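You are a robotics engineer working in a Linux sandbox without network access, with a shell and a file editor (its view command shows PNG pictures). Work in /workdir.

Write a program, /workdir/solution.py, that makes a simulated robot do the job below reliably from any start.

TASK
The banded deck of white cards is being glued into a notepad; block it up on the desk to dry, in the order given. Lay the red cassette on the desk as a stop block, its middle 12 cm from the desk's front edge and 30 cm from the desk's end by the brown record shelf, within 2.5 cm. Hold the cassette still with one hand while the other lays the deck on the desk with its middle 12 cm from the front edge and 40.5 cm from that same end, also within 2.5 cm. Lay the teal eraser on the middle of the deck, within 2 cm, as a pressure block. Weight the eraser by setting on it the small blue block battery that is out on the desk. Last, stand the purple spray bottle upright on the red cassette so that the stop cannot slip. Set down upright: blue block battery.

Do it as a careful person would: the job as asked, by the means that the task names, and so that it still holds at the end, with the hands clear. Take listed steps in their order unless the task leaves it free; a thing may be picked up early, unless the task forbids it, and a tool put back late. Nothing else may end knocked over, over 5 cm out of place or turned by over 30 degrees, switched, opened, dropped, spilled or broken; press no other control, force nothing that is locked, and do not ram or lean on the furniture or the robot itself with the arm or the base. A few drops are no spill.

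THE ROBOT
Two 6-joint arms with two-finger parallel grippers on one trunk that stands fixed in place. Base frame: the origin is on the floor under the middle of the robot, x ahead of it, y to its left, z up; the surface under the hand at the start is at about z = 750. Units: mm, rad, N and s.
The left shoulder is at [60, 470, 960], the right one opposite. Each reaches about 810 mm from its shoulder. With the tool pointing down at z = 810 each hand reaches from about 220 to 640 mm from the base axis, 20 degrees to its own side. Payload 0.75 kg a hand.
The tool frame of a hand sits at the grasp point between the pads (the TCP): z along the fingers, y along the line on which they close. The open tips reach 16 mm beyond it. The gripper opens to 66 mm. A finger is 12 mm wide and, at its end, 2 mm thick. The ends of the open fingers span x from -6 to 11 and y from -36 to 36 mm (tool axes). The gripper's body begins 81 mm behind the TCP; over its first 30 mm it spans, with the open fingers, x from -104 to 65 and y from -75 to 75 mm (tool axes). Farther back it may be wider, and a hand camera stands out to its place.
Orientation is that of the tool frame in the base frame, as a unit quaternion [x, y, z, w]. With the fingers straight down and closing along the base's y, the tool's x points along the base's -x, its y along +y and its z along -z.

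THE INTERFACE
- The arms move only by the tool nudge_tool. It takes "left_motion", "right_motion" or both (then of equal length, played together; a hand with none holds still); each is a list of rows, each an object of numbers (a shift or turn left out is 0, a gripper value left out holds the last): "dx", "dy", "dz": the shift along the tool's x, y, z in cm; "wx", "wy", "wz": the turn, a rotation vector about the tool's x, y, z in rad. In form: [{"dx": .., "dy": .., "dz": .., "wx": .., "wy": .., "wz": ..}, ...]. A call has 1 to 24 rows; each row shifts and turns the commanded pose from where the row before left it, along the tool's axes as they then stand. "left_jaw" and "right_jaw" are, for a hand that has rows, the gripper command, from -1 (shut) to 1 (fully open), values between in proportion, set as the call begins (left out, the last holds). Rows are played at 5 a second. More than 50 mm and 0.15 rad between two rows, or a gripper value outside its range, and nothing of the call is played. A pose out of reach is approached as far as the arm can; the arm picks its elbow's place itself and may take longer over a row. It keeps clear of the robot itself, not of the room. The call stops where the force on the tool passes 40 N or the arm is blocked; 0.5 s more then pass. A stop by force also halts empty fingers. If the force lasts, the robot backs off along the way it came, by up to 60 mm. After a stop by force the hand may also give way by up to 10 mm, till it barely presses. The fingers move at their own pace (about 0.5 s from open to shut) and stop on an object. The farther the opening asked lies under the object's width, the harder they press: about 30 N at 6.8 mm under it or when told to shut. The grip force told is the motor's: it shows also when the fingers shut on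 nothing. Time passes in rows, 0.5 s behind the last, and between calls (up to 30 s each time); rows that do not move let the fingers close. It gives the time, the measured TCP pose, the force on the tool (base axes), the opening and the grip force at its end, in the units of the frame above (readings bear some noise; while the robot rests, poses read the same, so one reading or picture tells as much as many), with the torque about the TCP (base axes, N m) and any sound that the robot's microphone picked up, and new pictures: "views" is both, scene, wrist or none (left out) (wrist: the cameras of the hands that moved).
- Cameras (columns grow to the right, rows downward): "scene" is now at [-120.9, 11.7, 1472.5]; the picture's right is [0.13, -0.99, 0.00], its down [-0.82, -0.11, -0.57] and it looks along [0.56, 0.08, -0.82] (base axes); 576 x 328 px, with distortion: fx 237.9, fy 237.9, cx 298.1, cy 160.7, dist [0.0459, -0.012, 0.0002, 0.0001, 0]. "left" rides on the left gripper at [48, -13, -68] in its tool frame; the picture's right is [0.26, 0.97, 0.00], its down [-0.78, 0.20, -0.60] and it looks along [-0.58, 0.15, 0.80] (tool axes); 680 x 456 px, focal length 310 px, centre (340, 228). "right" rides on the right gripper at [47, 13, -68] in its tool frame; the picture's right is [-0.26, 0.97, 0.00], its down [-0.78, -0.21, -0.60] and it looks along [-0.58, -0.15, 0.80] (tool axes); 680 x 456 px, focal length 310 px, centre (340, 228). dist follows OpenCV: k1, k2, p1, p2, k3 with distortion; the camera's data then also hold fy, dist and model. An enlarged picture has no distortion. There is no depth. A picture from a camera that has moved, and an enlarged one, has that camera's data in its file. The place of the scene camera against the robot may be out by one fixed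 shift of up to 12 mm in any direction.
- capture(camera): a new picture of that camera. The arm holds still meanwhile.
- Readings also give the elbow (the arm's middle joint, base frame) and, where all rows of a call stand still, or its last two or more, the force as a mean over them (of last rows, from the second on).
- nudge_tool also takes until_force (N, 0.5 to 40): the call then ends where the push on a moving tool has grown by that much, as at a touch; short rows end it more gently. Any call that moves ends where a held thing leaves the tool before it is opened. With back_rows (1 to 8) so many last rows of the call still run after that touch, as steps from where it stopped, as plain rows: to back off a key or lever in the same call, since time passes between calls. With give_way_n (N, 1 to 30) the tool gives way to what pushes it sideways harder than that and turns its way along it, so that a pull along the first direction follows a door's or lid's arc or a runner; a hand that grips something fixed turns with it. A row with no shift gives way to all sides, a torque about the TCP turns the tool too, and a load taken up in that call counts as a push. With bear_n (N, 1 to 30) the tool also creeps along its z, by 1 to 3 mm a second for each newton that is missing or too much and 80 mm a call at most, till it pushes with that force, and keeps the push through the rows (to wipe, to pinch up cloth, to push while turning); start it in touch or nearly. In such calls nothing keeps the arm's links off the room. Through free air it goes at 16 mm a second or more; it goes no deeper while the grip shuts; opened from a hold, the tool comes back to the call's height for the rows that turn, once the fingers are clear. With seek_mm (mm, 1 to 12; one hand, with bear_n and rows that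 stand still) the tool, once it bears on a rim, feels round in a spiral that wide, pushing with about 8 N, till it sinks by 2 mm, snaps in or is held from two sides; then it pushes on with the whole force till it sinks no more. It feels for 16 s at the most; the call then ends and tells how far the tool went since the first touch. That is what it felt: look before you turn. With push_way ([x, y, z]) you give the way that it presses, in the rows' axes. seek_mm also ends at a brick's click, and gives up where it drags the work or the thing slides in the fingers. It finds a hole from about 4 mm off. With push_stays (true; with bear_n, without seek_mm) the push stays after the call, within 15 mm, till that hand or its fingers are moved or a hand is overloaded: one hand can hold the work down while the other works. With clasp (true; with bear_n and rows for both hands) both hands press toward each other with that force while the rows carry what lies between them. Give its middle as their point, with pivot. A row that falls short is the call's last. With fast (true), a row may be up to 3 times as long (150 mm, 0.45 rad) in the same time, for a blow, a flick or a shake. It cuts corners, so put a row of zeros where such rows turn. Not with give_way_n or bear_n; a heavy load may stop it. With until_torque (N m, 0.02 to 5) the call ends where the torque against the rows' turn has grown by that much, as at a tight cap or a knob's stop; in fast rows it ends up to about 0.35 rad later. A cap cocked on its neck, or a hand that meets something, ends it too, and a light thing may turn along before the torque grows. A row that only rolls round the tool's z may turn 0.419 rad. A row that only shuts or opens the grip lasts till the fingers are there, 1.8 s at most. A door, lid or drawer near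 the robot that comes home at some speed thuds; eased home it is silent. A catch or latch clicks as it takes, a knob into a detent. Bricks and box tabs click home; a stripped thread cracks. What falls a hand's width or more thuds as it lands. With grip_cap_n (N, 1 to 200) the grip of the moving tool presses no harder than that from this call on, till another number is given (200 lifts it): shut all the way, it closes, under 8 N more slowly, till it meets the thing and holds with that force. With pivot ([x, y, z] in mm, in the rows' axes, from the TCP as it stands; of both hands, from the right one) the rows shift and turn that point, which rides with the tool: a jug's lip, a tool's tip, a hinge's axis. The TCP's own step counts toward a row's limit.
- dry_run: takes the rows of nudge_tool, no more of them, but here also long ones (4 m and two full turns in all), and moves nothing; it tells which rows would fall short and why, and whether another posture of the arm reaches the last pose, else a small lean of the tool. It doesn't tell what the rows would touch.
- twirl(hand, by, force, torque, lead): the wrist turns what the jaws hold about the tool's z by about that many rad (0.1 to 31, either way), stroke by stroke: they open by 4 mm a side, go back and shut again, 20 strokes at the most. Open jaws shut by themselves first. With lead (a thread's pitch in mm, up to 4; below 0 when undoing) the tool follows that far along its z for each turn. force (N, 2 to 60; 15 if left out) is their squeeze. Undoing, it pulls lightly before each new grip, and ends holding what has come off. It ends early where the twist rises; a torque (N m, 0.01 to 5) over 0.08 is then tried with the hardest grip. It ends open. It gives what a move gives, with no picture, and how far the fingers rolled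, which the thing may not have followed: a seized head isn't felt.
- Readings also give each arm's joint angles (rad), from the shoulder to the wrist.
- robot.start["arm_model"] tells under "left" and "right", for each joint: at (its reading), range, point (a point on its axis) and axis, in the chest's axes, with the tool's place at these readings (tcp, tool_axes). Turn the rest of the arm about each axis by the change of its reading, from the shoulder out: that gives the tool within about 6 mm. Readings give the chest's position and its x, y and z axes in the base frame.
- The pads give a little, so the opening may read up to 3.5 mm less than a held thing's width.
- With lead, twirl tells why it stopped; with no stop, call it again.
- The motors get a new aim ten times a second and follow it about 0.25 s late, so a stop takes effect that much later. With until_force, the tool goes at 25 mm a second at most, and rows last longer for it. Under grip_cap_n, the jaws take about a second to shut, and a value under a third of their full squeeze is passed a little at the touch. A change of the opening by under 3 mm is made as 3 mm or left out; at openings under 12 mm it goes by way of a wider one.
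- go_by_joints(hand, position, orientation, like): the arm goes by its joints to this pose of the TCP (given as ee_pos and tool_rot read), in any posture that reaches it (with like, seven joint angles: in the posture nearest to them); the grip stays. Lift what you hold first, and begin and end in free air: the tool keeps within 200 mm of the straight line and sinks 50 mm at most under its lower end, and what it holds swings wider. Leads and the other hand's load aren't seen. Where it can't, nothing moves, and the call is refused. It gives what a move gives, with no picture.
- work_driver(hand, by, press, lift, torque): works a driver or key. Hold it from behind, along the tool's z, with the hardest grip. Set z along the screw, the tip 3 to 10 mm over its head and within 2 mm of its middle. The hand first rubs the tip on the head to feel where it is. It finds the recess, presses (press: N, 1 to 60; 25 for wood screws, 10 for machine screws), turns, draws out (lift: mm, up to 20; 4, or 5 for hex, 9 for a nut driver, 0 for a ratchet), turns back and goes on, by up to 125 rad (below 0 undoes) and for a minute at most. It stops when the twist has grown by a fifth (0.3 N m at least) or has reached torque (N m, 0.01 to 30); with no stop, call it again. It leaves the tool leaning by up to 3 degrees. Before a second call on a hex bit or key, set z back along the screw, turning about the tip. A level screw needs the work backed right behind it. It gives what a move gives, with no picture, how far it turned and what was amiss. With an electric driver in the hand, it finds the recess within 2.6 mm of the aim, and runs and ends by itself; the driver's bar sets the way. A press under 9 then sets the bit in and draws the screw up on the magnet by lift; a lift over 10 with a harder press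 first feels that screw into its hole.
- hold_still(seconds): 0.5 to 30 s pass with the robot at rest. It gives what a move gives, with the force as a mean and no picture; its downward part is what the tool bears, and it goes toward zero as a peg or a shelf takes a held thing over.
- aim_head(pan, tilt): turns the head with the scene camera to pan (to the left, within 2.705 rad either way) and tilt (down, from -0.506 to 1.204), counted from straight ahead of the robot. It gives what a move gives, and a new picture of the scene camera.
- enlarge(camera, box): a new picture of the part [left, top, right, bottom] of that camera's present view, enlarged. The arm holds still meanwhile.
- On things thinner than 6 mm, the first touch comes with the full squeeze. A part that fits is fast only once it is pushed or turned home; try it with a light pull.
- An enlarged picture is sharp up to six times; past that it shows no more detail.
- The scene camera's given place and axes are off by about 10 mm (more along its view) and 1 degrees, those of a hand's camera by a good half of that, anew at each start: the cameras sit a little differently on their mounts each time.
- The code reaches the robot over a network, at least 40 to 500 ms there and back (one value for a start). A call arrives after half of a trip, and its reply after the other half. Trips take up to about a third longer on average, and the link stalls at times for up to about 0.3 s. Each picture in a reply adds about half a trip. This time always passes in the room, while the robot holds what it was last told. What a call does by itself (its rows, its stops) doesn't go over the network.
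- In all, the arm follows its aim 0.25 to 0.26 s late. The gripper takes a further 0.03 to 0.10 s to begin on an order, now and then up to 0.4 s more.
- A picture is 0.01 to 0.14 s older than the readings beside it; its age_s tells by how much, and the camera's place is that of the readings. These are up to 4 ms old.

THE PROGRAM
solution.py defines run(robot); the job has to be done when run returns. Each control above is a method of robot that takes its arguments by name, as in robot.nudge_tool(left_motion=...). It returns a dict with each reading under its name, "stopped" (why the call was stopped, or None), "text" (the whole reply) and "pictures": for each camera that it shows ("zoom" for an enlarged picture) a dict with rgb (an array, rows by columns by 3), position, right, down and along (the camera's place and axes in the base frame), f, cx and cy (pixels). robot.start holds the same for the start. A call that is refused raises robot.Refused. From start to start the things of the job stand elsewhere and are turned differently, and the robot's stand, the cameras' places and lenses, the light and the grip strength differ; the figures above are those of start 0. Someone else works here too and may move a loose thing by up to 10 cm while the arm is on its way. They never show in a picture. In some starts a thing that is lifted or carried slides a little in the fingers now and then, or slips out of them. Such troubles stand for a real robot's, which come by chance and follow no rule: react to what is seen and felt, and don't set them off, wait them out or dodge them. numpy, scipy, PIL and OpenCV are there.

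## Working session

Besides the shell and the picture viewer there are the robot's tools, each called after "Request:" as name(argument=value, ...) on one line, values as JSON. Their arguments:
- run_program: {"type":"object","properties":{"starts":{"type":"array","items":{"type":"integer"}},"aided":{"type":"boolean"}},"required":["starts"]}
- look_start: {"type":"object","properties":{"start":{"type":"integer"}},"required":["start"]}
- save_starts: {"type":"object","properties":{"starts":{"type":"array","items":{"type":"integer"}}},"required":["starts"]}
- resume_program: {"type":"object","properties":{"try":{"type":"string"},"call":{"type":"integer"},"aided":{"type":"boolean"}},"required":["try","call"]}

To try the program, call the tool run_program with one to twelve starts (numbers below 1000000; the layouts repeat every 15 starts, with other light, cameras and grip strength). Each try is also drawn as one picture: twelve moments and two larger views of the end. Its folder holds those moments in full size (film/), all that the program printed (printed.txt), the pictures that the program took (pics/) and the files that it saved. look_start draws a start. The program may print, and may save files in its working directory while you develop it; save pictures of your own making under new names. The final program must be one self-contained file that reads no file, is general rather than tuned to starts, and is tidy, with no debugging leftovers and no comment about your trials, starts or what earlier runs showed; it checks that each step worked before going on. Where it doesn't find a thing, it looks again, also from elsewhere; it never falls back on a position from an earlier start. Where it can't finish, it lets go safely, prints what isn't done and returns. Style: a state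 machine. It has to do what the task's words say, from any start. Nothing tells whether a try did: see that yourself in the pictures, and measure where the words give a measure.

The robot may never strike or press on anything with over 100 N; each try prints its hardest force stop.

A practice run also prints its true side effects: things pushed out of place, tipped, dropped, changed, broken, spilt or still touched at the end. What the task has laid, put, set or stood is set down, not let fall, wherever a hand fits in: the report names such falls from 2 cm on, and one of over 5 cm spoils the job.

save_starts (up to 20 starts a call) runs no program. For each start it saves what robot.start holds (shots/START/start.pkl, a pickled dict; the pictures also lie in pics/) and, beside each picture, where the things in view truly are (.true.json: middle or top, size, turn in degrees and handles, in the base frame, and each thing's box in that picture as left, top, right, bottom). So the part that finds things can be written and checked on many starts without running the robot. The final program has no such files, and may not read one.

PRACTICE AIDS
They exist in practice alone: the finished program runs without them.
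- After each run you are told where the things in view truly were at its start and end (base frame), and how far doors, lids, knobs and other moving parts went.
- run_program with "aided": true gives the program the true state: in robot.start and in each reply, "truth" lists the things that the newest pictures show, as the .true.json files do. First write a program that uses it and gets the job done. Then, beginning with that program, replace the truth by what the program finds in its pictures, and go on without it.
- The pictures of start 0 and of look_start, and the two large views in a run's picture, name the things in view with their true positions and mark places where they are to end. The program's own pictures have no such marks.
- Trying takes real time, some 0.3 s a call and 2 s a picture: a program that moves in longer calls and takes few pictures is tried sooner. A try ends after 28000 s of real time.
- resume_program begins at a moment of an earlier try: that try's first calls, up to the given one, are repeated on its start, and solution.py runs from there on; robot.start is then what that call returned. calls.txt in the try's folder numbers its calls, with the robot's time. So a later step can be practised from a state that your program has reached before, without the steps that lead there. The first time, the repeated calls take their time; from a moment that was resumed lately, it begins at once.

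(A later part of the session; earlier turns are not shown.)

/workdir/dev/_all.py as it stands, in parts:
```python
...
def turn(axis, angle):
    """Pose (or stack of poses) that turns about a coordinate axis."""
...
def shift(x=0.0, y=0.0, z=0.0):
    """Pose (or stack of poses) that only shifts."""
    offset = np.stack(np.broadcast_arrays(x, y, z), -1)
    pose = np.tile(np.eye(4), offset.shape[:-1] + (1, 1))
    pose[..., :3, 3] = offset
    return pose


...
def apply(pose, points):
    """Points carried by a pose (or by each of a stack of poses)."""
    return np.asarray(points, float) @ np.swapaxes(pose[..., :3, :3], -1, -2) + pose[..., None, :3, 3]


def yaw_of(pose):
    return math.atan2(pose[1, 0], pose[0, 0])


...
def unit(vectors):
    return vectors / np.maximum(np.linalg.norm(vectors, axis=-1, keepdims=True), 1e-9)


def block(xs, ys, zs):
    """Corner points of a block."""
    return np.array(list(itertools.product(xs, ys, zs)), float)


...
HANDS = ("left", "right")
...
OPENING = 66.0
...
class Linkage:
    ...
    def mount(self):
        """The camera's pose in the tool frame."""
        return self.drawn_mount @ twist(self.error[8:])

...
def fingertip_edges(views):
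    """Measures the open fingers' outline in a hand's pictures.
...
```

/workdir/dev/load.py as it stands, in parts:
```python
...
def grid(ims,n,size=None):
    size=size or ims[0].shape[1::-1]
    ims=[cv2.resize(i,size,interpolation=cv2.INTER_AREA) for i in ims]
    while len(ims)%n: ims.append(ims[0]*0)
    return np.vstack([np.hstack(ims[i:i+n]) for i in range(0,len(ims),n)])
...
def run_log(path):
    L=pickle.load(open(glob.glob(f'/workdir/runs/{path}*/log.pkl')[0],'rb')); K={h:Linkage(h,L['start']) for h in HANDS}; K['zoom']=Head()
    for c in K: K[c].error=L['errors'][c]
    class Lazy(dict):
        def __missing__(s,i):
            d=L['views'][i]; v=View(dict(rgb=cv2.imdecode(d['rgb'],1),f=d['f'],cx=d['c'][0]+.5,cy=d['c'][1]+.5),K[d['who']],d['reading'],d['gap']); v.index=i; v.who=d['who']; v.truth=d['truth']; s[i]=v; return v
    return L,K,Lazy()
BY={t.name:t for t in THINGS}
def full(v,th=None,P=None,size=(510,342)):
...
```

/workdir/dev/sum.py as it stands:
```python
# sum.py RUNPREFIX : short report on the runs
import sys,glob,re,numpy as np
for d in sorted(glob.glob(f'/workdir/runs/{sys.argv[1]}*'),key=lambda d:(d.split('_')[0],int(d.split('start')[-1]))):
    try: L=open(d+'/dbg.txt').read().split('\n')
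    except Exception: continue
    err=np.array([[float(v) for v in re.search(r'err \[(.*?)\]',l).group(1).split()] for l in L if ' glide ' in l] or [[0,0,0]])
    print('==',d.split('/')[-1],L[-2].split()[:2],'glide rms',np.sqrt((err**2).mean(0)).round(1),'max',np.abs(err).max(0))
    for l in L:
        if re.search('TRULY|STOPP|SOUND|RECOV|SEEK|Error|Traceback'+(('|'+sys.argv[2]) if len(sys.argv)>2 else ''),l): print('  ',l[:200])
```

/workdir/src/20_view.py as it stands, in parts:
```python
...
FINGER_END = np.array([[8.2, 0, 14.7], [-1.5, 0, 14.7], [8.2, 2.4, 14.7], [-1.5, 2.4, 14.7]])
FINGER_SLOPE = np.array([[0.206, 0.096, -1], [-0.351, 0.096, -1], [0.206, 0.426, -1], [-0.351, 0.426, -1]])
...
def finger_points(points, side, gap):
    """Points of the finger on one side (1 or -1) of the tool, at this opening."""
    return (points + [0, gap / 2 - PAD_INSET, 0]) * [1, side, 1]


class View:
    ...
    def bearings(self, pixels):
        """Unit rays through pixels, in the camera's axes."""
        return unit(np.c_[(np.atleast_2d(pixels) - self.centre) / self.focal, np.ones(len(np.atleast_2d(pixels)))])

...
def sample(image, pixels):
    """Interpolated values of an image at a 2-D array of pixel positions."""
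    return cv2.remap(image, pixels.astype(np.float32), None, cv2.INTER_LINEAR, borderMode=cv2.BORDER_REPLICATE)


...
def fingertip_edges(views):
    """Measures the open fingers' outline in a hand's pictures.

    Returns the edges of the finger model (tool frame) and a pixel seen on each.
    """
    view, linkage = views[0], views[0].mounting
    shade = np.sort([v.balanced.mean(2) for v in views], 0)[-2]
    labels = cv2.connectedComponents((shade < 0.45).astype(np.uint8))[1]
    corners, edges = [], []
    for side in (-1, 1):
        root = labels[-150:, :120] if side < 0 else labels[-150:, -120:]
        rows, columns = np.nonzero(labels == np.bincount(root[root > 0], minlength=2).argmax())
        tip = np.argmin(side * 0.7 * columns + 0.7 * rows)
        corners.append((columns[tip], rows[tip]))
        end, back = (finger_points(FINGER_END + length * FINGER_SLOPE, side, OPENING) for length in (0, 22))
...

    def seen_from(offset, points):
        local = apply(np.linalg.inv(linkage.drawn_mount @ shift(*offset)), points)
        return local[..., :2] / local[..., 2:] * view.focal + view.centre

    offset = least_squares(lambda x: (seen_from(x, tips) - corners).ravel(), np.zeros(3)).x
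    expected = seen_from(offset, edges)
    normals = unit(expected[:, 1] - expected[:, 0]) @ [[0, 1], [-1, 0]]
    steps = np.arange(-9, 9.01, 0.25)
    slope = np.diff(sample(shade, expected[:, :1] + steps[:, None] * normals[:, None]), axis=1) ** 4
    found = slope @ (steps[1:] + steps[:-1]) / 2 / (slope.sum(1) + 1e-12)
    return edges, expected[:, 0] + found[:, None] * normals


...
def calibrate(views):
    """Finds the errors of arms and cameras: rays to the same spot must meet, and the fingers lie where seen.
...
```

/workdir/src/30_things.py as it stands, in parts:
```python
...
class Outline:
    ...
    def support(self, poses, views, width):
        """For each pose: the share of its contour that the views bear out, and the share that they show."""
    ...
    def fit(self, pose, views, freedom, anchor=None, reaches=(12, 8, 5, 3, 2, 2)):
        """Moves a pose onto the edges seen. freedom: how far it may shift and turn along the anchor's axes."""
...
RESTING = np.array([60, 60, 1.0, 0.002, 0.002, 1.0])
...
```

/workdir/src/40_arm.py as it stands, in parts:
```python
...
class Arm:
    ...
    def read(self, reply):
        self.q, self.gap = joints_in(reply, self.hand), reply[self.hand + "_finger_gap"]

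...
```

```bash
cd /workdir && python3 dev/sum.py 008 | uniq -f3 | cut -c1-170 | head -40; echo; sed -n '/PLAN bottle/,$p' runs/008_start7/dbg.txt | head -3 | cut -c1-200; grep "calib" -A3 runs/008_start7/dbg.txt; grep "bottle" runs/008_start7/dbg.txt | head -6 | cut -c1-160; echo; sed -n '/HOLD/,/RECOVER/p' runs/008_start12/dbg.txt | head -12 | cut -c1-200; echo; sed -n '1,/RECOVER/p' runs/008_start13/dbg.txt | grep bottle; echo; sed -n '/PICK_UP deck/,/PLAN eraser/p' runs/008_start5/dbg.txt | grep -v "view \|    find" | cut -c1-170 | head -36
```

```text
== 008_start5 ['574.1', '#291'] glide rms [1.6 2.1 4. ] max [ 5.5  8.4 13.8]
    241.9 #99 STOPPED stopped in row 6 (right hand): the held thing left the tool; the commanded pose is now the measured one
    241.9 #99 RECOVER after stopped in row 6 (right hand): the held thing left the tool; the commanded pose is now the measured one
    307.6 #129 TRULY MOVED banded card deck [342.0, -121.0, 755.0] -90.0 -> [350.0, -120.0, 755.0] -90.0 0
    333.7 #145 TRULY MOVED cassette [370.0, 98.0, 755.0] -91.0 -> [364.0, 105.0, 755.0] -91.0 0
    447.2 #206 SEEK battery
    454.3 #209 RECOVER after the battery is not in its place
    569.2 #274 RECOVER after no way to move the battery
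== 008_start7 ['422.5', '#214'] glide rms [1.2 1.3 3.5] max [ 3.3  3.3 10.8]
    155.2 #53 TRULY MOVED cassette [430.0, 174.0, 755.0] -90.0 -> [398.0, 268.0, 755.0] -88.0 0
    189.2 #70 TRULY MOVED cassette [403.0, 268.0, 755.0] -88.0 -> [411.0, 269.0, 755.0] -88.0 0
    407.4 #184 RECOVER after no free way for the left hand
== 008_start12 ['588.2', '#246'] glide rms [2.2 2.  4.4] max [7.9 5.3 9.3]
    158.9 #55 TRULY MOVED cassette [325.0, 110.0, 755.0] -90.0 -> [316.0, 111.0, 755.0] -91.0 0
    187.3 #72 SEEK cassette
    212.2 #82 RECOVER after could not hold the cassette
== 008_start13 ['504.2', '#228'] glide rms [1.4 1.4 3.1] max [ 3.7  4.5 10.8]
     12.7 #6 RECOVER after the bottle is not to be seen
    206.3 #72 TRULY MOVED cassette [272.0, 150.0, 755.0] -90.0 -> [263.0, 150.0, 755.0] -90.0 0
    498.6 #225 SEEK bottle

 406.2 #183 PLAN bottle left (564.7 225.2 954.7 y-105.7 t30.0) -> (417.5 106.6 963.6 y-89.4 t30.0) 24
 407.4 #184   gap left 66.0 66.1 (196.4 415.9 1103.5 y151.4 t0.9)
 407.4 #184 RECOVER after no free way for the left hand
 129.1 #47 calibrated 18 [195, 481, 272] 8.5s
 129.1 #47     [-5.8 -9.   4.9 -0.8 -0.6  0.2]
 129.1 #47     [ 0.7  1.  -0.8 -1.7  0.6 -1.7 -0.3  0.   4.1 -1.1 17.8  0.1 -0.2 -0.1]
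 129.1 #47     [ 0.3  0.2 -0.1 -1.  -0.   4.5  0.   0.2  2.7 -2.1 -2.6 -0.1  0.8 -0.2]
  11.9 #6     find bottle (569.8 208.7 750.1 y-102.0 t0.0) 0.58
  11.9 #6 search bottle [0] True (569.8 208.7 750.1 y-102.0 t0.0) true(562.2 221.9 750 y-107 t0) sup 0.68 shown 1.00
 129.1 #47     find bottle (563.5 220.8 750.0 y-105.7 t0.0) 0.68
 129.1 #47 search bottle [17] True (563.5 220.8 750.0 y-105.7 t0.0) true(562.2 221.9 750 y-107 t0) sup 0.78 shown 0.99
 406.2 #183 PLAN bottle left (564.7 225.2 954.7 y-105.7 t30.0) -> (417.5 106.6 963.6 y-89.4 t30.0) 24
 407.4 #186 PLAN bottle left (564.7 225.2 954.7 y-105.7 t30.0) -> (417.5 106.6 963.6 y-89.4 t30.0) 24

 193.9 #75 HOLD cassette
 203.2 #77   travel left (391.3 70.5 863.1 y-30.8 t20.0) err [9.7 8.8 4.8] q [ 0.89  0.43  1.63 -0.14  0.75 -2.63] gap 66.0
 204.2 #78   view 24 left
 204.2 #78 refit cassette [24] True (389.2 47.7 747.4 y-90.1 t0.0) true(379.0 48.0 750 y-90 t0) sup 0.90 shown 0.97
 205.7 #79   gap left 30.0 29.9 (401.6 78.3 868.5 y-30.1 t20.4)
 208.3 #80   glide left (390.0 75.9 780.3 y-30.1 t20.0) err [-1.9  1.8  0.4] [-0.1 -0.1  0.4] dq [ -0.  -7.  11.   4.  -4. -10.] F [-7.8, 9.6, 5.2] gap 29.9
 210.0 #81   glide left (390.0 75.9 772.3 y-30.1 t20.0) err [ 1.  -0.9  0.5] [-0.   0.1  0.2] dq [-0.  2. -5. -0.  1. -4.] F [-7.1, 10.1, 5.6] gap 29.9
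 212.2 #82   pressed left (393.3 72.2 763.6 y-30.3 t20.9) F [-5.9, 10.6, 11.2] gap 29.9
 212.2 #82 RECOVER after could not hold the cassette
 212.2 #82 RELEASE_HOLD
 215.4 #83   glide left (378.0 81.3 824.3 y-30.3 t20.9) err [-2.6 -0.9 -9.3] [ 0.3 -0.6  0. ] dq [ 6. 21. -3. -8. -5. 14.] F [7.6, -8.8, -8.5] gap 29.9
 216.8 #84   gap left 66.0 66.0 (373.5 79.9 815.5 y-30.8 t20.0)

  12.7 #6     find bottle (428.9 264.6 750.1 y-172.9 t0.0) 0.44
  12.7 #6 search bottle [0] False None true(412.5 245.2 750 y-175 t0) sup 0.00 shown 0.00
  12.7 #6 RECOVER after the bottle is not to be seen

 226.3 #91 PICK_UP deck
 229.2 #92   glide right (310.6 -122.1 787.1 y-89.9 t16.5) err [ 1.3 -0.  -3.2] [-0.1  0.  -0.3] dq [-3. 10. -3.  2. -6. -9.] F [9.4, 11.2, -5.8] gap 65.9
 230.6 #93   glide right (310.6 -122.1 787.1 y-89.9 t16.5) err [0.1 1.5 0.1] [ 0.3 -0.2  0.3] dq [  4.   1.  -0. -12.  -6.  20.] F [7.9, 9.5, -9.9] gap 65.9
 232.2 #94   glide right (313.3 -120.1 775.6 y-89.9 t16.5) err [-2.6  1.4  4.1] [ 0.1 -0.3 -0.3] dq [  7. -12.   4.   2.   4.  -1.] F [-7.1, -7.7, 4.9] gap 65.9
 233.6 #95   glide right (313.3 -120.1 775.6 y-89.9 t16.5) err [-0.1  0.3 -0.9] [0.  0.2 0.1] dq [ 2.  4. -3. -5.  2.  8.] F [-5.6, -7.5, 7.5] gap 65.9
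 235.2 #96   glide right (326.3 -120.1 775.6 y-89.9 t16.5) err [ 0.7  0.6 -0.9] [ 0.2 -0.2  0.2] dq [-0.  3. -0. -5. -6.  7.] F [-9.0, -9.8, 5.3] gap 65.9
 238.4 #97   glide right (337.7 -118.8 768.6 y-89.9 t10.0) err [-0.1 -0.3 -0.8] [-0.3  0.  -0.1] dq [-2.  3. -2.  5.  4. -8.] F [-9.9, -9.7, 4.0] gap 65.9
 239.8 #98   gap right 0 57.0 (337.7 -119.0 767.9 y-89.9 t10.1)
 241.9 #99 STOPPED stopped in row 6 (right hand): the held thing left the tool; the commanded pose is now the measured one
 241.9 #99 RECOVER after stopped in row 6 (right hand): the held thing left the tool; the commanded pose is now the measured one
 241.9 #99 LET_GO
 244.6 #101   gap right 66.0 65.9 (337.3 -121.0 783.7 y-89.7 t9.8)
 246.6 #102   glide right (338.1 -129.5 833.0 y-89.7 t9.8) err [1.2 0.1 2.8] [ 0.3 -0.1  0.3] dq [-1. -6. -2. -3.  2.  6.] F [-1.4, -0.7, -9.6] gap 65.9
 246.6 #102 RELEASE_HOLD
 249.8 #103   glide left (336.3 141.2 821.8 y-30.0 t40.5) err [ -4.8   5.6 -12. ] [ 0.2 -2.1  0.5] dq [ -3.  19.   9.  14. -15. -15.] F [7.4, -10.5, -10.0] gap 30.0
 251.2 #104   gap left 66.0 65.9 (330.3 146.6 810.1 y-30.3 t38.2)
 260.7 #107   travel left (200.0 420.0 1100.0 y151.4 t0.0) err [-3.1 -1.7  0.9] q [ 0.37 -0.7   2.02 -0.04  1.8  -0.21] gap 65.9
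 265.7 #108   travel right (250.0 -450.0 1080.0 y-151.4 t0.0) err [-3.1 -3.  -2.5] q [ 0.06 -0.56  2.02  0.07  1.67 -0.46] gap 65.9
 265.7 #109 HOLD cassette
 275.0 #111   travel left (339.3 140.1 854.5 y-30.1 t40.0) err [-1.7  5.4 -0.7] q [ 1.02  0.2   2.25 -1.48  0.28 -1.33] gap 65.9
 276.0 #112 refit cassette [32] True (363.5 98.8 747.8 y-90.2 t0.0) true(366.0 102.0 750 y-90 t0) sup 0.88 shown 0.99
 277.5 #113   gap left 30.0 30.0 (338.4 145.9 853.7 y-28.0 t39.8)
 280.1 #114   glide left (360.8 129.0 777.1 y-30.2 t40.0) err [-1.2  3.9 -4.8] [ 0.5 -0.5 -0.2] dq [-0.  9.  7. -3.  7. 10.] F [-8.4, 9.1, 8.0] gap 30.0
 281.5 #115   glide left (360.8 129.0 769.1 y-30.2 t40.0) err [ 1.1 -1.8  1.4] [-0.2  0.3 -0. ] dq [-0. -1. -4. -7. -1.  6.] F [-5.7, 10.2, 12.4] gap 30.0
 282.9 #116   glide left (360.8 129.0 769.1 y-30.2 t40.0) err [ 0.9 -1.8  1.5] [-0.   0.3  0.1] dq [ 2. -1. -4.  2.  2. -3.] F [-0.2, 4.1, 8.4] gap 30.0
 284.2 #117   glide left (360.8 129.0 769.1 y-30.2 t40.0) err [ 1.3 -1.6  1.1] [0.1 0.5 0.1] dq [ 2.  1. -4. -2.  6.  1.] F [3.7, -2.8, 6.6] gap 30.0
 286.4 #118   pressed left (363.1 126.9 770.5 y-30.1 t41.0) F [-0.3, -2.1, 11.4] gap 30.0
 286.4 #118 PLAN deck right (336.8 -120.7 784.4 y-89.6 t10.0) -> (366.0 -6.9 767.2 y-90.0 t10.0) 58
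 287.7 #119   gap right 66.0 65.9 (244.9 -453.1 1077.1 y-151.5 t1.1)
 292.3 #120   travel right (337.2 -170.0 862.0 y-89.6 t10.0) err [-4.   8.   6.6] q [ 0.78  0.26  1.9   0.2   0.84 -0.93] gap 65.9
 293.5 #122 refit deck [34] False (336.8 -121.8 765.7 y-89.6 t0.0) true(340.0 -120.0 750 y-90 t0) sup -0.03 shown 1.00
 293.5 #122 search deck [34] True (337.3 -122.8 749.3 y-89.8 t0.0) true(340.0 -120.0 750 y-90 t0) sup 0.81 shown 1.00
 296.1 #123   glide right (337.3 -126.9 797.7 y-89.8 t10.0) err [1.7 5.1 3.5] [ 0.5 -0.5  0.1] dq [  6.  -1. -12.  -3.  -0.  11.] F [-9.4, -11.7, 1.9] gap 65.9
 297.1 #124 refit deck [35] True (337.1 -122.7 749.5 y-90.0 t0.0) true(340.0 -120.0 750 y-90 t0) sup 0.68 shown 0.88
 297.1 #124 refit deck [34, 35] True (337.2 -122.8 749.5 y-89.9 t0.0) true(340.0 -120.0 750 y-90 t0) sup 0.79 shown 1.88
 297.1 #124 PICK_UP deck
```

```bash
cd /workdir && sed -n '/PLAN battery/,/RECOVER/p' runs/008_start5/dbg.txt | grep -v "view \|    find\|glide\|gap " | cut -c1-170 | head -16; grep "load\b" runs/008*/dbg.txt | cut -c10-170
```

```text
 398.8 #177 PLAN battery left (472.8 25.5 786.5 y104.7 t10.0) -> (371.0 -2.6 811.2 y90.5 t10.0) 17.5
 408.5 #182 refit battery [49] True (472.6 29.3 748.4 y113.0 t0.0) true(476.0 31.0 750 y-73 t0) sup 0.84 shown 1.00
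 411.6 #184 refit battery [50] True (471.7 30.4 748.0 y109.4 t0.0) true(476.0 31.0 750 y-73 t0) sup 0.74 shown 1.00
 411.6 #184 refit battery [49, 50] True (472.6 29.0 747.7 y110.8 t0.0) true(476.0 31.0 750 y-73 t0) sup 0.85 shown 2.00
 411.6 #184 PICK_UP battery
 429.7 #195 refit eraser [52] True (369.9 -1.4 761.5 y-90.3 t0.0) true(375.0 3.0 761 y-90 t0) sup 0.71 shown 0.47
 429.7 #195 SET_DOWN
 447.2 #206 refit battery [53, 54] False (372.8 -4.1 773.5 y89.6 t0.0) true(376.0 -1.0 773 y-90 t0) sup 0.41 shown 2.00
 447.2 #206 search battery [53, 54] False (372.8 -4.1 773.5 y89.6 t0.0) true(376.0 -1.0 773 y-90 t0) sup 0.41 shown 2.00
 447.2 #206 SEEK battery
 454.3 #209 search battery [55] True (390.4 -5.4 748.6 y97.6 t0.0) true(376.0 -1.0 773 y-90 t0) sup 0.60 shown 1.00
 454.3 #209 RECOVER after the battery is not in its place
 454.3 #211 PLAN battery right (390.2 -3.8 786.5 y-82.4 t10.0) -> (369.9 0.2 811.4 y-90.3 t10.0) 17.5
 463.4 #215 search cassette [58] False (363.5 98.8 747.8 y-90.2 t0.0) true(364.0 105.0 750 y-91 t0) sup 0.05 shown 1.00
 464.7 #216 refit battery [59] False (390.4 -5.4 748.6 y97.6 t0.0) true(376.0 -1.0 773 y-90 t0) sup -0.04 shown 1.00
 464.7 #216 search battery [59] True (373.5 -5.2 773.5 y-91.3 t0.0) true(376.0 -1.0 773 y-90 t0) sup 0.84 shown 1.00
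start12/dbg.txt: 167.9 #60 load cassette [-0.7 -2.6 -0.3  0.   0.  -1. ] (311.5 112.2 768.9 y-91.3 t0.1) true(308.0 111.0 774 y-92 t0) gap 62.3
start12/dbg.txt: 171.7 #62 load cassette [-0.8 -2.8 -0.   0.   0.1 -1.3] (382.1 52.7 772.3 y-90.5 t0.3) true(380.0 48.0 781 y-91 t0) gap 62.3
start12/dbg.txt: 469.3 #195 load cassette [-0.2 -0.2 -1.6 -0.  -0.   0.2] (407.3 30.2 760.5 y-89.2 t0.5) true(398.0 37.0 763 y-89 t1) gap 62.6
start12/dbg.txt: 472.0 #197 load cassette [-0.4 -0.2 -1.6 -0.  -0.   0.2] (382.9 53.4 769.7 y-89.9 t0.1) true(373.0 59.0 772 y-89 t0) gap 62.6
start13/dbg.txt: 210.8 #75 load cassette [ 0.7 -0.4 -0.5  0.   0.  -0.1] (259.6 145.1 759.7 y-89.8 t0.7) true(259.0 148.0 765 y-90 t0) gap 62.4
start13/dbg.txt: 215.0 #77 load cassette [ 0.7 -0.3 -0.5  0.   0.  -0.1] (317.0 45.5 765.6 y-89.9 t0.8) true(315.0 49.0 769 y-90 t1) gap 62.4
start13/dbg.txt: 283.3 #111 load deck [ 0.9 -0.1  0.5 -0.  -0.  -0.1] (243.9 -132.4 765.3 y-89.7 t0.1) true(243.0 -129.0 767 y-90 t0) gap 56.9
start13/dbg.txt: 287.3 #113 load deck [ 0.9 -0.1  0.5 -0.  -0.  -0.1] (319.0 -60.3 768.9 y-90.0 t0.1) true(318.0 -58.0 772 y-90 t0) gap 56.9
start13/dbg.txt: 346.8 #144 load eraser [ 0.6 -0.1  0.7 -0.   0.  -0.3] (417.4 -124.4 767.9 y-89.9 t0.2) true(417.0 -122.0 770 y-90 t0) gap 20.9
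start13/dbg.txt: 350.9 #146 load eraser [ 0.6  0.   0.8 -0.   0.  -0.3] (318.6 -61.8 773.6 y-90.2 t0.3) true(318.0 -58.0 776 y-90 t0) gap 20.9
start13/dbg.txt: 415.8 #180 load battery [-0.8 -0.3 -1.2  0.   0.   0. ] (395.0 60.4 780.1 y-135.7 t0.1) true(395.0 64.0 786 y44 t0) gap 16.3
start13/dbg.txt: 421.4 #182 load battery [-0.9 -0.7  0.   0.   0.  -0. ] (320.8 -58.8 788.7 y-90.1 t0.3) true(321.0 -55.0 794 y89 t0) gap 16.3
start13/dbg.txt: 471.8 #210 load bottle [-1.3  0.1 -0.9  0.   0.  -0. ] (407.5 242.7 760.4 y-175.6 t1.3) true(410.5 245.2 765 y-175 t1) gap 23.8
start13/dbg.txt: 481.2 #214 load bottle [-1.9 -0.1  1.1  0.  -0.  -0. ] (322.0 43.5 775.1 y-91.4 t0.4) true(320.8 48.5 779 y-91 t1) gap 23.8
start5/dbg.txt: 178.8 #65 load cassette [ 0.4 -0.1  0.3 -0.   0.  -0.1] (304.7 160.1 764.8 y-90.3 t0.5) true(308.0 163.0 766 y-90 t1) gap 62.5
start5/dbg.txt: 183.1 #67 load cassette [ 0.4 -0.1 -3.2 -0.   0.  -0.1] (365.6 96.1 767.2 y-90.2 t0.4) true(370.0 98.0 769 y-90 t0) gap 62.5
start5/dbg.txt: 311.8 #132 load deck [ 1.5 -0.1  0.4  0.  -0.  -0.4] (351.6 -121.5 764.9 y-90.0 t0.6) true(355.0 -120.0 764 y-90 t1) gap 57.0
start5/dbg.txt: 315.8 #134 load deck [ 1.5 -0.1  0.2  0.  -0.1 -0.5] (368.5 -6.4 773.6 y-90.4 t0.8) true(372.0 -4.0 774 y-90 t1) gap 57.0
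start5/dbg.txt: 373.7 #164 load eraser [ 0.2 -0.5  1.3  0.  -0.  -0.2] (459.1 -80.4 771.6 y-89.9 t0.4) true(463.0 -76.0 771 y-90 t0) gap 21.1
start5/dbg.txt: 377.8 #166 load eraser [ 0.3 -0.4  1.5 -0.   0.  -0.4] (371.2 -4.7 780.1 y-90.2 t0.6) true(374.0 0.0 779 y-90 t0) gap 21.1
start5/dbg.txt: 425.8 #193 load battery [-0.4 -0.2 -0.5  0.  -0.   0.1] (471.4 30.0 779.7 y111.0 t0.6) true(475.0 32.0 783 y-68 t1) gap 16.6
start5/dbg.txt: 429.7 #195 load battery [-0.4 -0.2 -0.5  0.  -0.   0.1] (370.8 -2.8 792.4 y90.2 t0.5) true(375.0 0.0 797 y-89 t0) gap 16.6
start5/dbg.txt: 495.1 #232 load battery [ 0.7 -0.3 -2.2  0.  -0.   0. ] (373.6 -2.7 781.2 y-87.9 t0.1) true(377.0 0.0 783 y-87 t0) gap 16.6
start5/dbg.txt: 497.4 #234 load battery [ 0.3  0.  -5.2  0.  -0.  -0. ] (368.4 -1.7 785.9 y-90.4 t0.3) true(371.0 0.0 777 y-91 t2) gap 16.6
start5/dbg.txt: 543.8 #260 load bottle [ -0.8   0.2 -13.6  -0.    0.   -0.1] (423.0 197.3 750.0 y-178.6 t0.9) true(426.5 198.8 750 y-179 t1) gap 23.7
start5/dbg.txt: 554.4 #264 load bottle [  0.3   0.5 -22.   -0.    0.1  -0. ] (357.5 99.8 765.0 y-90.4 t0.6) true(363.0 99.5 766 y-90 t0) gap 23.7
start7/dbg.txt: 193.5 #73 load cassette [ 2.8 -0.5  0.2 -0.  -0.   0. ] (414.3 267.8 768.5 y-87.9 t0.9) true(414.0 269.0 770 y-88 t0) gap 62.4
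start7/dbg.txt: 198.4 #75 load cassette [ 2.7 -0.5  0.1 -0.  -0.   0. ] (421.1 99.4 773.6 y-89.8 t0.3) true(422.0 100.0 774 y-90 t1) gap 62.4
start7/dbg.txt: 250.1 #105 load deck [ 1.2  0.  -0.7 -0.   0.  -0.5] (429.3 -124.7 765.1 y-90.3 t0.3) true(429.0 -124.0 765 y-90 t1) gap 57.1
start7/dbg.txt: 254.4 #107 load deck [ 1.3  0.1 -0.5 -0.   0.  -0.6] (420.7 -3.0 774.0 y-90.7 t0.6) true(421.0 -2.0 775 y-90 t0) gap 57.1
start7/dbg.txt: 309.2 #136 load eraser [ 0.6 -0.4  0.5 -0.  -0.  -0.1] (522.7 -105.7 770.6 y-90.6 t0.8) true(523.0 -102.0 771 y-90 t0) gap 21.0
start7/dbg.txt: 313.8 #138 load eraser [ 0.9 -0.4  0.3 -0.   0.  -0.1] (421.8 -0.5 777.8 y-89.6 t0.3) true(423.0 2.0 777 y-89 t1) gap 21.0
start7/dbg.txt: 364.2 #166 load battery [-1.1 -0.3  0.7 -0.  -0.  -0.1] (506.3 101.1 785.9 y65.7 t0.3) true(507.0 101.0 788 y67 t0) gap 16.5
start7/dbg.txt: 383.2 #171 load battery [-0.7 -0.1  1.5 -0.   0.  -0. ] (415.8 -1.0 790.5 y-89.4 t0.0) true(417.0 -1.0 791 y-89 t0) gap 16.5
```

```bash
cd /workdir && sed -n '1,/HOLD/p' runs/008_start12/dbg.txt | grep -v "view \|    find\|glide\|gap " | cut -c1-170 | sed -n 3,40p; rm -f view/w.png; python3 - <<'P'
exec(open('/workdir/dev/load.py').read())
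L,K,V=run_log('008_start12')
cv2.imwrite('view/w.png',grid([full(V[i],size=(340,228)) for i in range(18)]+[full(V[i],size=(340,228)) for i in (22,23)],5)[...,::-1])
for r in('008_start5','008_start7','008_start13','007_start3'):
    L,K,V=run_log(r); print(r,sorted({round(max(n[2]['left_gripper_force'],n[2]['right_gripper_force'])) for n in L['nudges']})[-3:])
P
```

```text
  12.5 #6 search eraser [0] True (421.4 -162.1 750.0 y-92.0 t0.0) true(411.0 -154.0 750 y-90 t0) sup 0.88 shown 1.00
  12.5 #6 search battery [0] True (515.8 7.6 750.0 y19.9 t0.0) true(498.0 12.0 750 y37 t0) sup 0.81 shown 1.00
  12.5 #6 search bottle [0] True (519.0 102.0 750.1 y70.0 t0.0) true(498.7 104.7 750 y67 t0) sup 0.77 shown 1.00
 126.0 #45 calibrated 16 [104, 233, 127] 9.0s
 126.0 #45     [11.9  2.3  6.8 -0.2 -0.7 -0.2]
 126.0 #45     [  0.6   1.7  -1.8  -3.3   0.1  -0.2   1.   -0.2   1.7  -2.3 -12.7  -0.5  -0.4   1.1]
 126.0 #45     [ 1.3  0.3  0.3 -5.9 -2.3 -1.   0.2  0.  -0.6  3.1 13.6  0.3 -0.5  0.8]
 126.0 #45 corner True 262.0 353.0 750.0 true [245.0, 350.0]
 126.0 #45 search cassette [15] True (330.7 106.5 750.2 y-90.5 t0.0) true(325.0 110.0 750 y-90 t0) sup 0.88 shown 1.00
 126.0 #45 search deck [15] True (327.1 -142.9 750.1 y-90.5 t0.0) true(324.0 -136.0 750 y-90 t0) sup 0.87 shown 1.00
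 126.0 #45 search eraser [15] True (414.5 -161.3 750.0 y-91.5 t0.0) true(411.0 -154.0 750 y-90 t0) sup 0.89 shown 1.00
 126.0 #45 search battery [15] True (506.5 4.9 750.0 y38.1 t0.0) true(498.0 12.0 750 y37 t0) sup 0.82 shown 1.00
 126.0 #45 search bottle [15] True (508.7 99.2 750.1 y70.0 t0.0) true(498.7 104.7 750 y67 t0) sup 0.81 shown 1.00
 126.0 #45 corner True 261.0 354.0 748.2 true [245.0, 350.0]
 126.0 #45 PLAN cassette left (330.7 101.1 765.6 y89.5 t10.0) -> (381.0 48.6 765.4 y90.0 t10.0) 64
 148.1 #49 refit cassette [17] True (331.1 110.8 747.0 y-89.9 t0.0) true(325.0 110.0 750 y-90 t0) sup 0.88 shown 1.00
 151.4 #51 refit cassette [18] True (328.3 111.9 744.9 y-90.1 t0.0) true(325.0 110.0 750 y-90 t0) sup 0.81 shown 0.91
 151.4 #51 refit cassette [17, 18] True (328.4 111.6 744.4 y-90.0 t0.0) true(325.0 110.0 750 y-90 t0) sup 0.49 shown 1.92
 151.4 #51 PICK_UP cassette
 158.9 #55 TRULY MOVED cassette [325.0, 110.0, 755.0] -90.0 -> [316.0, 111.0, 755.0] -91.0 0
 171.7 #62 SET_DOWN
 187.3 #72 refit cassette [21, 22] False (381.4 53.1 748.2 y-90.1 t0.0) true(379.0 48.0 750 y-90 t0) sup 0.32 shown 1.92
 187.3 #72 search cassette [21, 22] False (381.4 53.1 748.2 y-90.1 t0.0) true(379.0 48.0 750 y-90 t0) sup 0.32 shown 1.92
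 187.3 #72 SEEK cassette
 193.9 #75 search cassette [23] True (386.9 44.3 748.3 y-90.8 t0.0) true(379.0 48.0 750 y-90 t0) sup 0.86 shown 1.00
 193.9 #75 HOLD cassette
008_start5 [22, 23, 24]
008_start7 [29, 30, 31]
008_start13 [32, 33, 34]
007_start3 [32, 33, 34]
```

View /workdir/view/w.png

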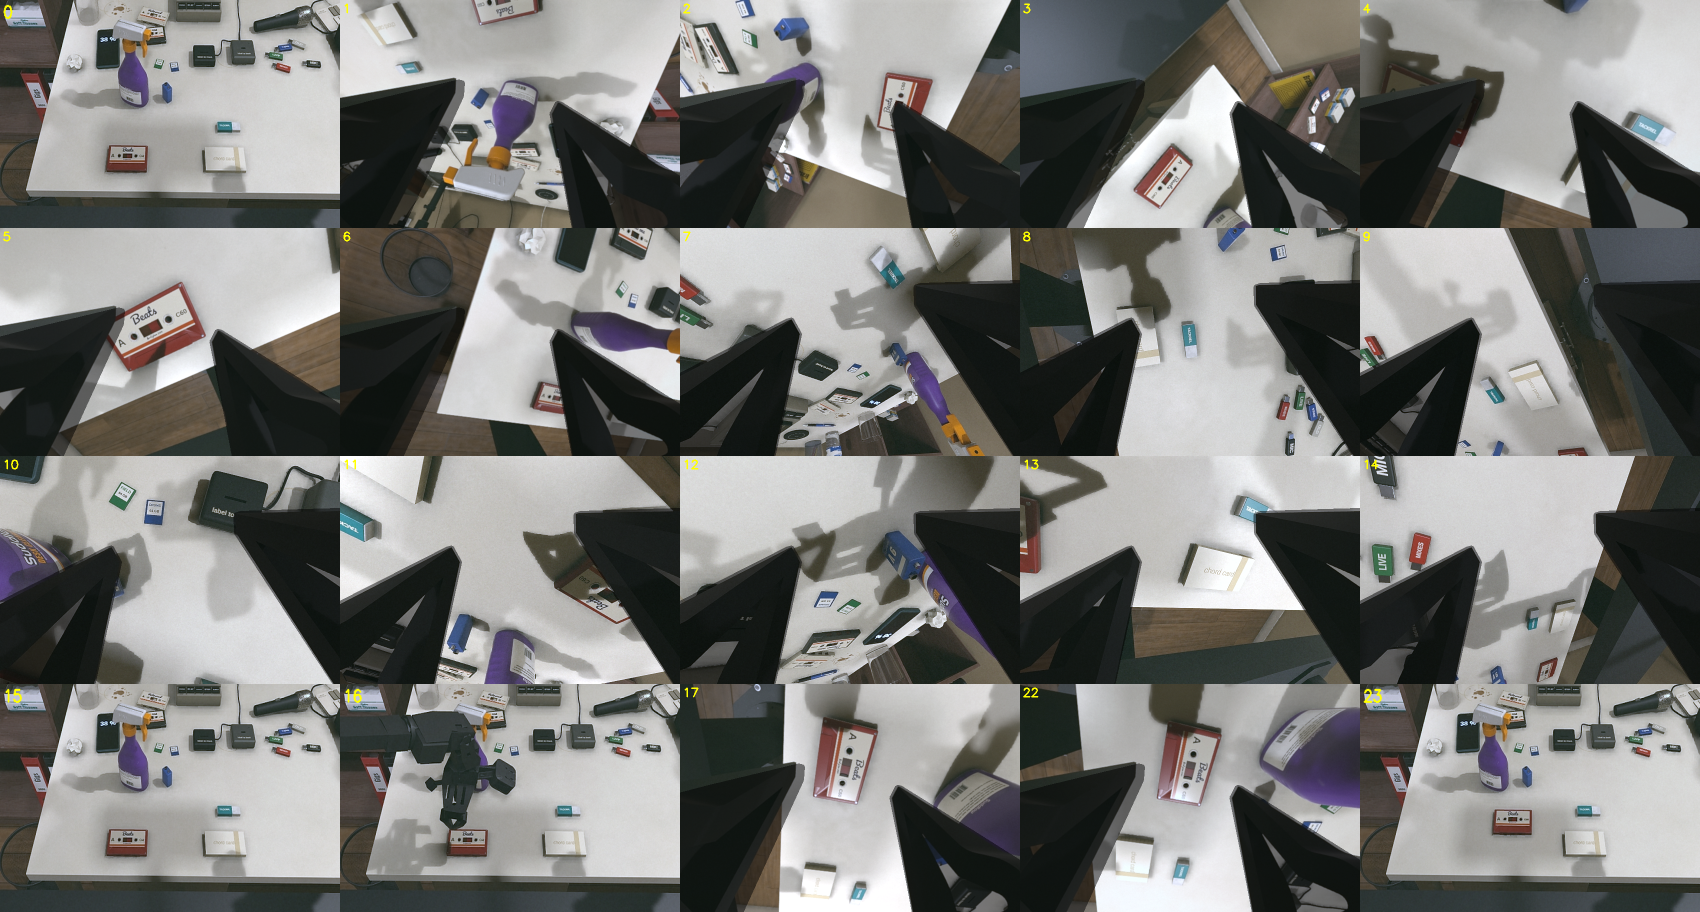

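```bash
cd /workdir && rm -f view/w.png; cat > /tmp/a.py <<'P'
exec(open('/workdir/dev/load.py').read())
ims=[]
for run in ('008_start12','008_start5','008_start7'):
  L,K,V=run_log(run); n=[i for i,v in enumerate(L['views']) if v['who']=='zoom' and v['t']>60][0]
  for h in HANDS:
    own=[V[i] for i in range(n) if L['views'][i]['who']==h]
    edges,px=fingertip_edges(own); shade=np.sort([v.balanced.mean(2) for v in own],0)[-2]
    im=cv2.cvtColor(np.clip(shade*200,0,255).astype(np.uint8),cv2.COLOR_GRAY2RGB)
    loc=apply(np.linalg.inv(K[h].mount()),edges[:,0]); m=loc[:,:2]/loc[:,2:]*own[0].focal+own[0].centre
    for p in px: cv2.circle(im,tuple(np.round(p*8).astype(int)),10,(255,0,255),-1,cv2.LINE_AA,3)
    for p in m: cv2.circle(im,tuple(np.round(p*8).astype(int)),10,(0,255,0),-1,cv2.LINE_AA,3)
    ims.append(im[80:330,40:640])
cv2.imwrite('view/w.png',grid(ims,2)[...,::-1])
P
python3 /tmp/a.py
```

```text
(no output)
```

View /workdir/view/w.png

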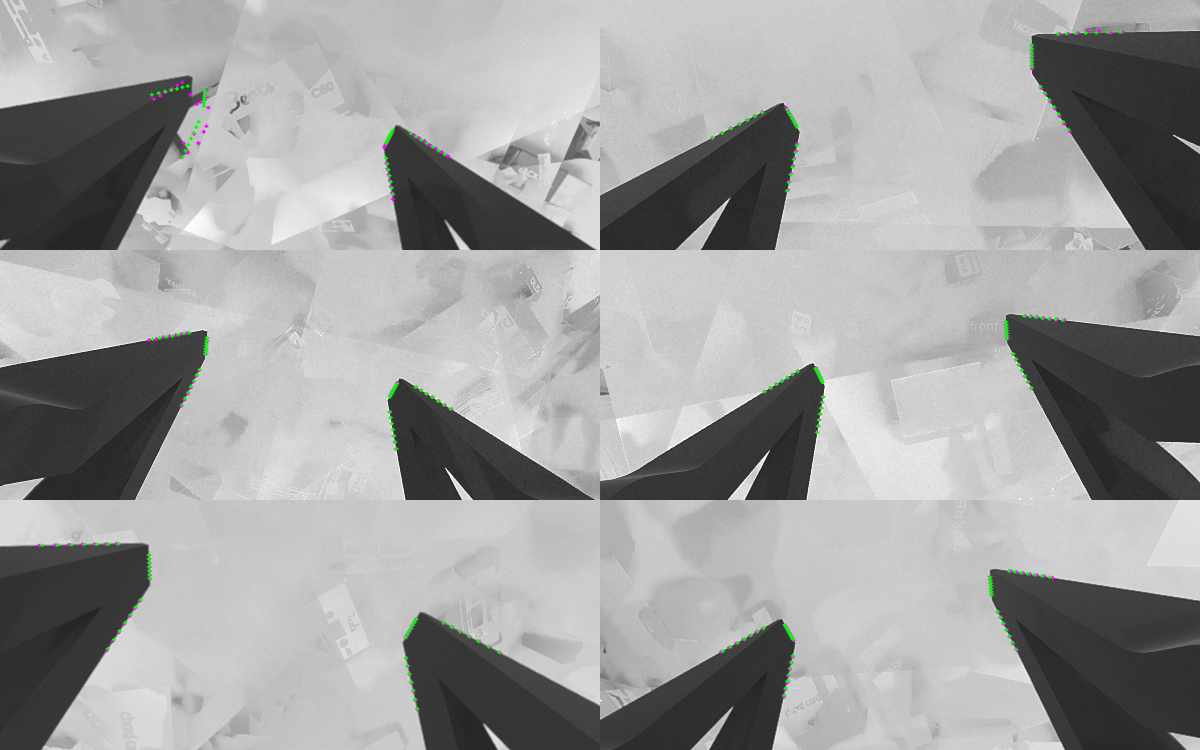

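```bash
cd /workdir && python3 - <<'P'
p='src/20_view.py'; s=open(p).read()
old=s[s.index("    shade = np.sort([v.balanced.mean(2) for v in views], 0)[-2]"):s.index("    steps = np.arange(-9, 9.01, 0.25)")]
new='''    shade = np.minimum(np.sort([v.balanced.mean(2) for v in views], 0)[-2:].mean(0), 0.8)
    edges, signs = [], []
    for side in (-1, 1):
        end, back = (finger_points(FINGER_END + length * FINGER_SLOPE, side, OPENING) for length in (0, 22))
        for a, b in ((back[2], end[2]), (end[0], end[1]), (end[1], back[1])):
            edges += [(a + t * (b - a), a + (t + 0.01) * (b - a)) for t in np.linspace(0.2, 0.8, 7)]
            signs += [-side] * 7
    edges = np.array(edges)
    offsets = block(np.arange(-16, 17), np.arange(-16, 17), np.arange(-28, 29, 2))
    local = apply(np.linalg.inv(linkage.drawn_mount), edges) - offsets[:, None, None]
    pixels = local[..., :2] / local[..., 2:] * view.focal + view.centre
    normals = unit(pixels[:, :, 1] - pixels[:, :, 0]) @ [[0, -1], [1, 0]] * np.array(signs)[:, None]
    soft = cv2.GaussianBlur(shade, (0, 0), 2.0)
    best = (sample(soft, pixels[:, :, 0] + 3 * normals) - sample(soft, pixels[:, :, 0] - 3 * normals)).sum(1).argmax()
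    expected, normals = pixels[best], normals[best]
'''
s=s.replace(old,new)
s=s.replace('''    steps = np.arange(-9, 9.01, 0.25)
    slope = np.diff(sample(shade, expected[:, :1] + steps[:, None] * normals[:, None]), axis=1) ** 4''','''    steps = np.arange(-6, 6.01, 0.25)
    slope = np.diff(sample(shade, expected[:, :1] + steps[:, None] * normals[:, None]), axis=1).clip(0) ** 4''')
open(p,'w').write(s)
P
cat > /tmp/b.py <<'P'
exec(open('/workdir/dev/load.py').read())
for run in sys.argv[1:]:
    L,K,V=run_log(run); n=[i for i,v in enumerate(L['views']) if v['who']=='zoom' and v['t']>60][0]
    old={k:m.error.copy() for k,m in K.items()}
    for m in K.values(): m.error=m.error*0
    views=[V[i] for i in range(n+1) if i==n or L['views'][i]['who']!='zoom' or L['views'][i+1]['who']!='zoom']; t=time.time(); o=calibrate(views)
    print(run,len(views),list(o.values()),'%.1fs'%(time.time()-t))
    for h in HANDS:
        own=[v for v in views if v.who==h]; edges,px=fingertip_edges(own); loc=apply(np.linalg.inv(K[h].mount()),edges)
        mis=(unit(np.cross(loc[:,0],loc[:,1]))*own[0].bearings(px)).sum(1)*own[0].focal
        print('  ',h,'misfit %.2f max %.1f'%(np.abs(mis).mean(),np.abs(mis).max()),np.where(K[h].ERROR_SPREAD<1,K[h].error*57.3,K[h].error).round(1),'change',(K[h].error-old[h])[8:11].round(1))
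    # how well the job's later close views agree with the truth
    E=[]
    for what,name,idx,P,ok in L['fits']:
        if what=='refit' and len(idx)==1 and ok and name in V[idx[0]].truth and name!='bottle':
            v=V[idx[0]]; t=v.truth[name]; T=shift(*t['centre'][:2],t['foot_top_z'][0])@turn(Z,yaw_of(P)); Q=BY[name].outline.fit(T,[v],RESTING*[1,1,5,1,1,1])
            if BY[name].outline.support(Q[None],[v],1.5)[0][0]>.5: E.append(Q[:3,3]-T[:3,3])
    print('   offset',np.mean(E,0).round(1),'sd',np.std(E,0).round(1),len(E))
P
python3 /tmp/b.py 008_start12 008_start5 008_start7 008_start13
```

```text
008_start12 16 [118, 434, 156] 6.4s
   left misfit 0.22 max 0.7 [ 0.8  0.3  0.2 -2.2  0.6 -1.9 -0.3 -0.3  2.3 -2.2 -5.3 -0.5  0.3  0.2] change [0.6 0.1 7.4]
   right misfit 0.11 max 0.3 [ 2.5  0.  -0.2 -5.9 -1.2 -0.4  0.   0.3 -0.8  2.6 13.6  0.1 -0.3  0.9] change [-0.3 -0.4  0.1]
   offset [-2.9  0.9  0.9] sd [1.  1.  1.1] 15
008_start5 18 [158, 331, 181] 7.5s
   left misfit 0.16 max 0.4 [ -1.    0.6  -0.1   2.8   0.8   0.8  -0.5   0.3   0.7  -0.5 -10.5   0.5  -0.2  -0.3] change [ 0.1 -0.1  0.1]
   right misfit 0.18 max 0.4 [ 0.8 -0.3  0.5 -2.7  0.1  1.9  0.4  0.  -2.1  1.5 -9.7  0.1 -0.3  0.3] change [-0.1 -0.1  0.1]
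   offset [-3.2 -2.9 -1.7] sd [0.5 0.9 1.9] 15
008_start7 18 [194, 473, 271] 6.3s
   left misfit 0.15 max 0.5 [ 0.7  1.  -0.9 -1.7  0.6 -1.7 -0.4  0.1  4.2 -1.2 18.   0.1 -0.3 -0.1] change [ 0.  -0.1  0.2]
   right misfit 0.15 max 0.4 [ 0.3  0.2 -0.1 -1.  -0.   4.5  0.   0.2  2.6 -2.2 -2.4 -0.1  0.8 -0.3] change [-0.1 -0.1  0.2]
   offset [-0.5 -1.1 -1.5] sd [0.8 1.1 1. ] 11
008_start13 18 [140, 550, 282] 8.2s
   left misfit 0.30 max 0.8 [-2.5 -0.1 -0.4  6.6  0.5 -0.1  0.4  0.3  2.1 -5.9 -2.1  0.3 -0.9 -0.6] change [ 0.1 -0.2  0.2]
   right misfit 0.16 max 0.5 [-0.1 -0.6  1.   0.4 -1.2 -3.2  0.7 -0.3 -6.   3.9 -0.8  0.2 -0.5 -0.3] change [ 0.  -0.1  0.1]
   offset [ 0.5 -3.  -3.7] sd [0.9 1.4 1.4] 11
```

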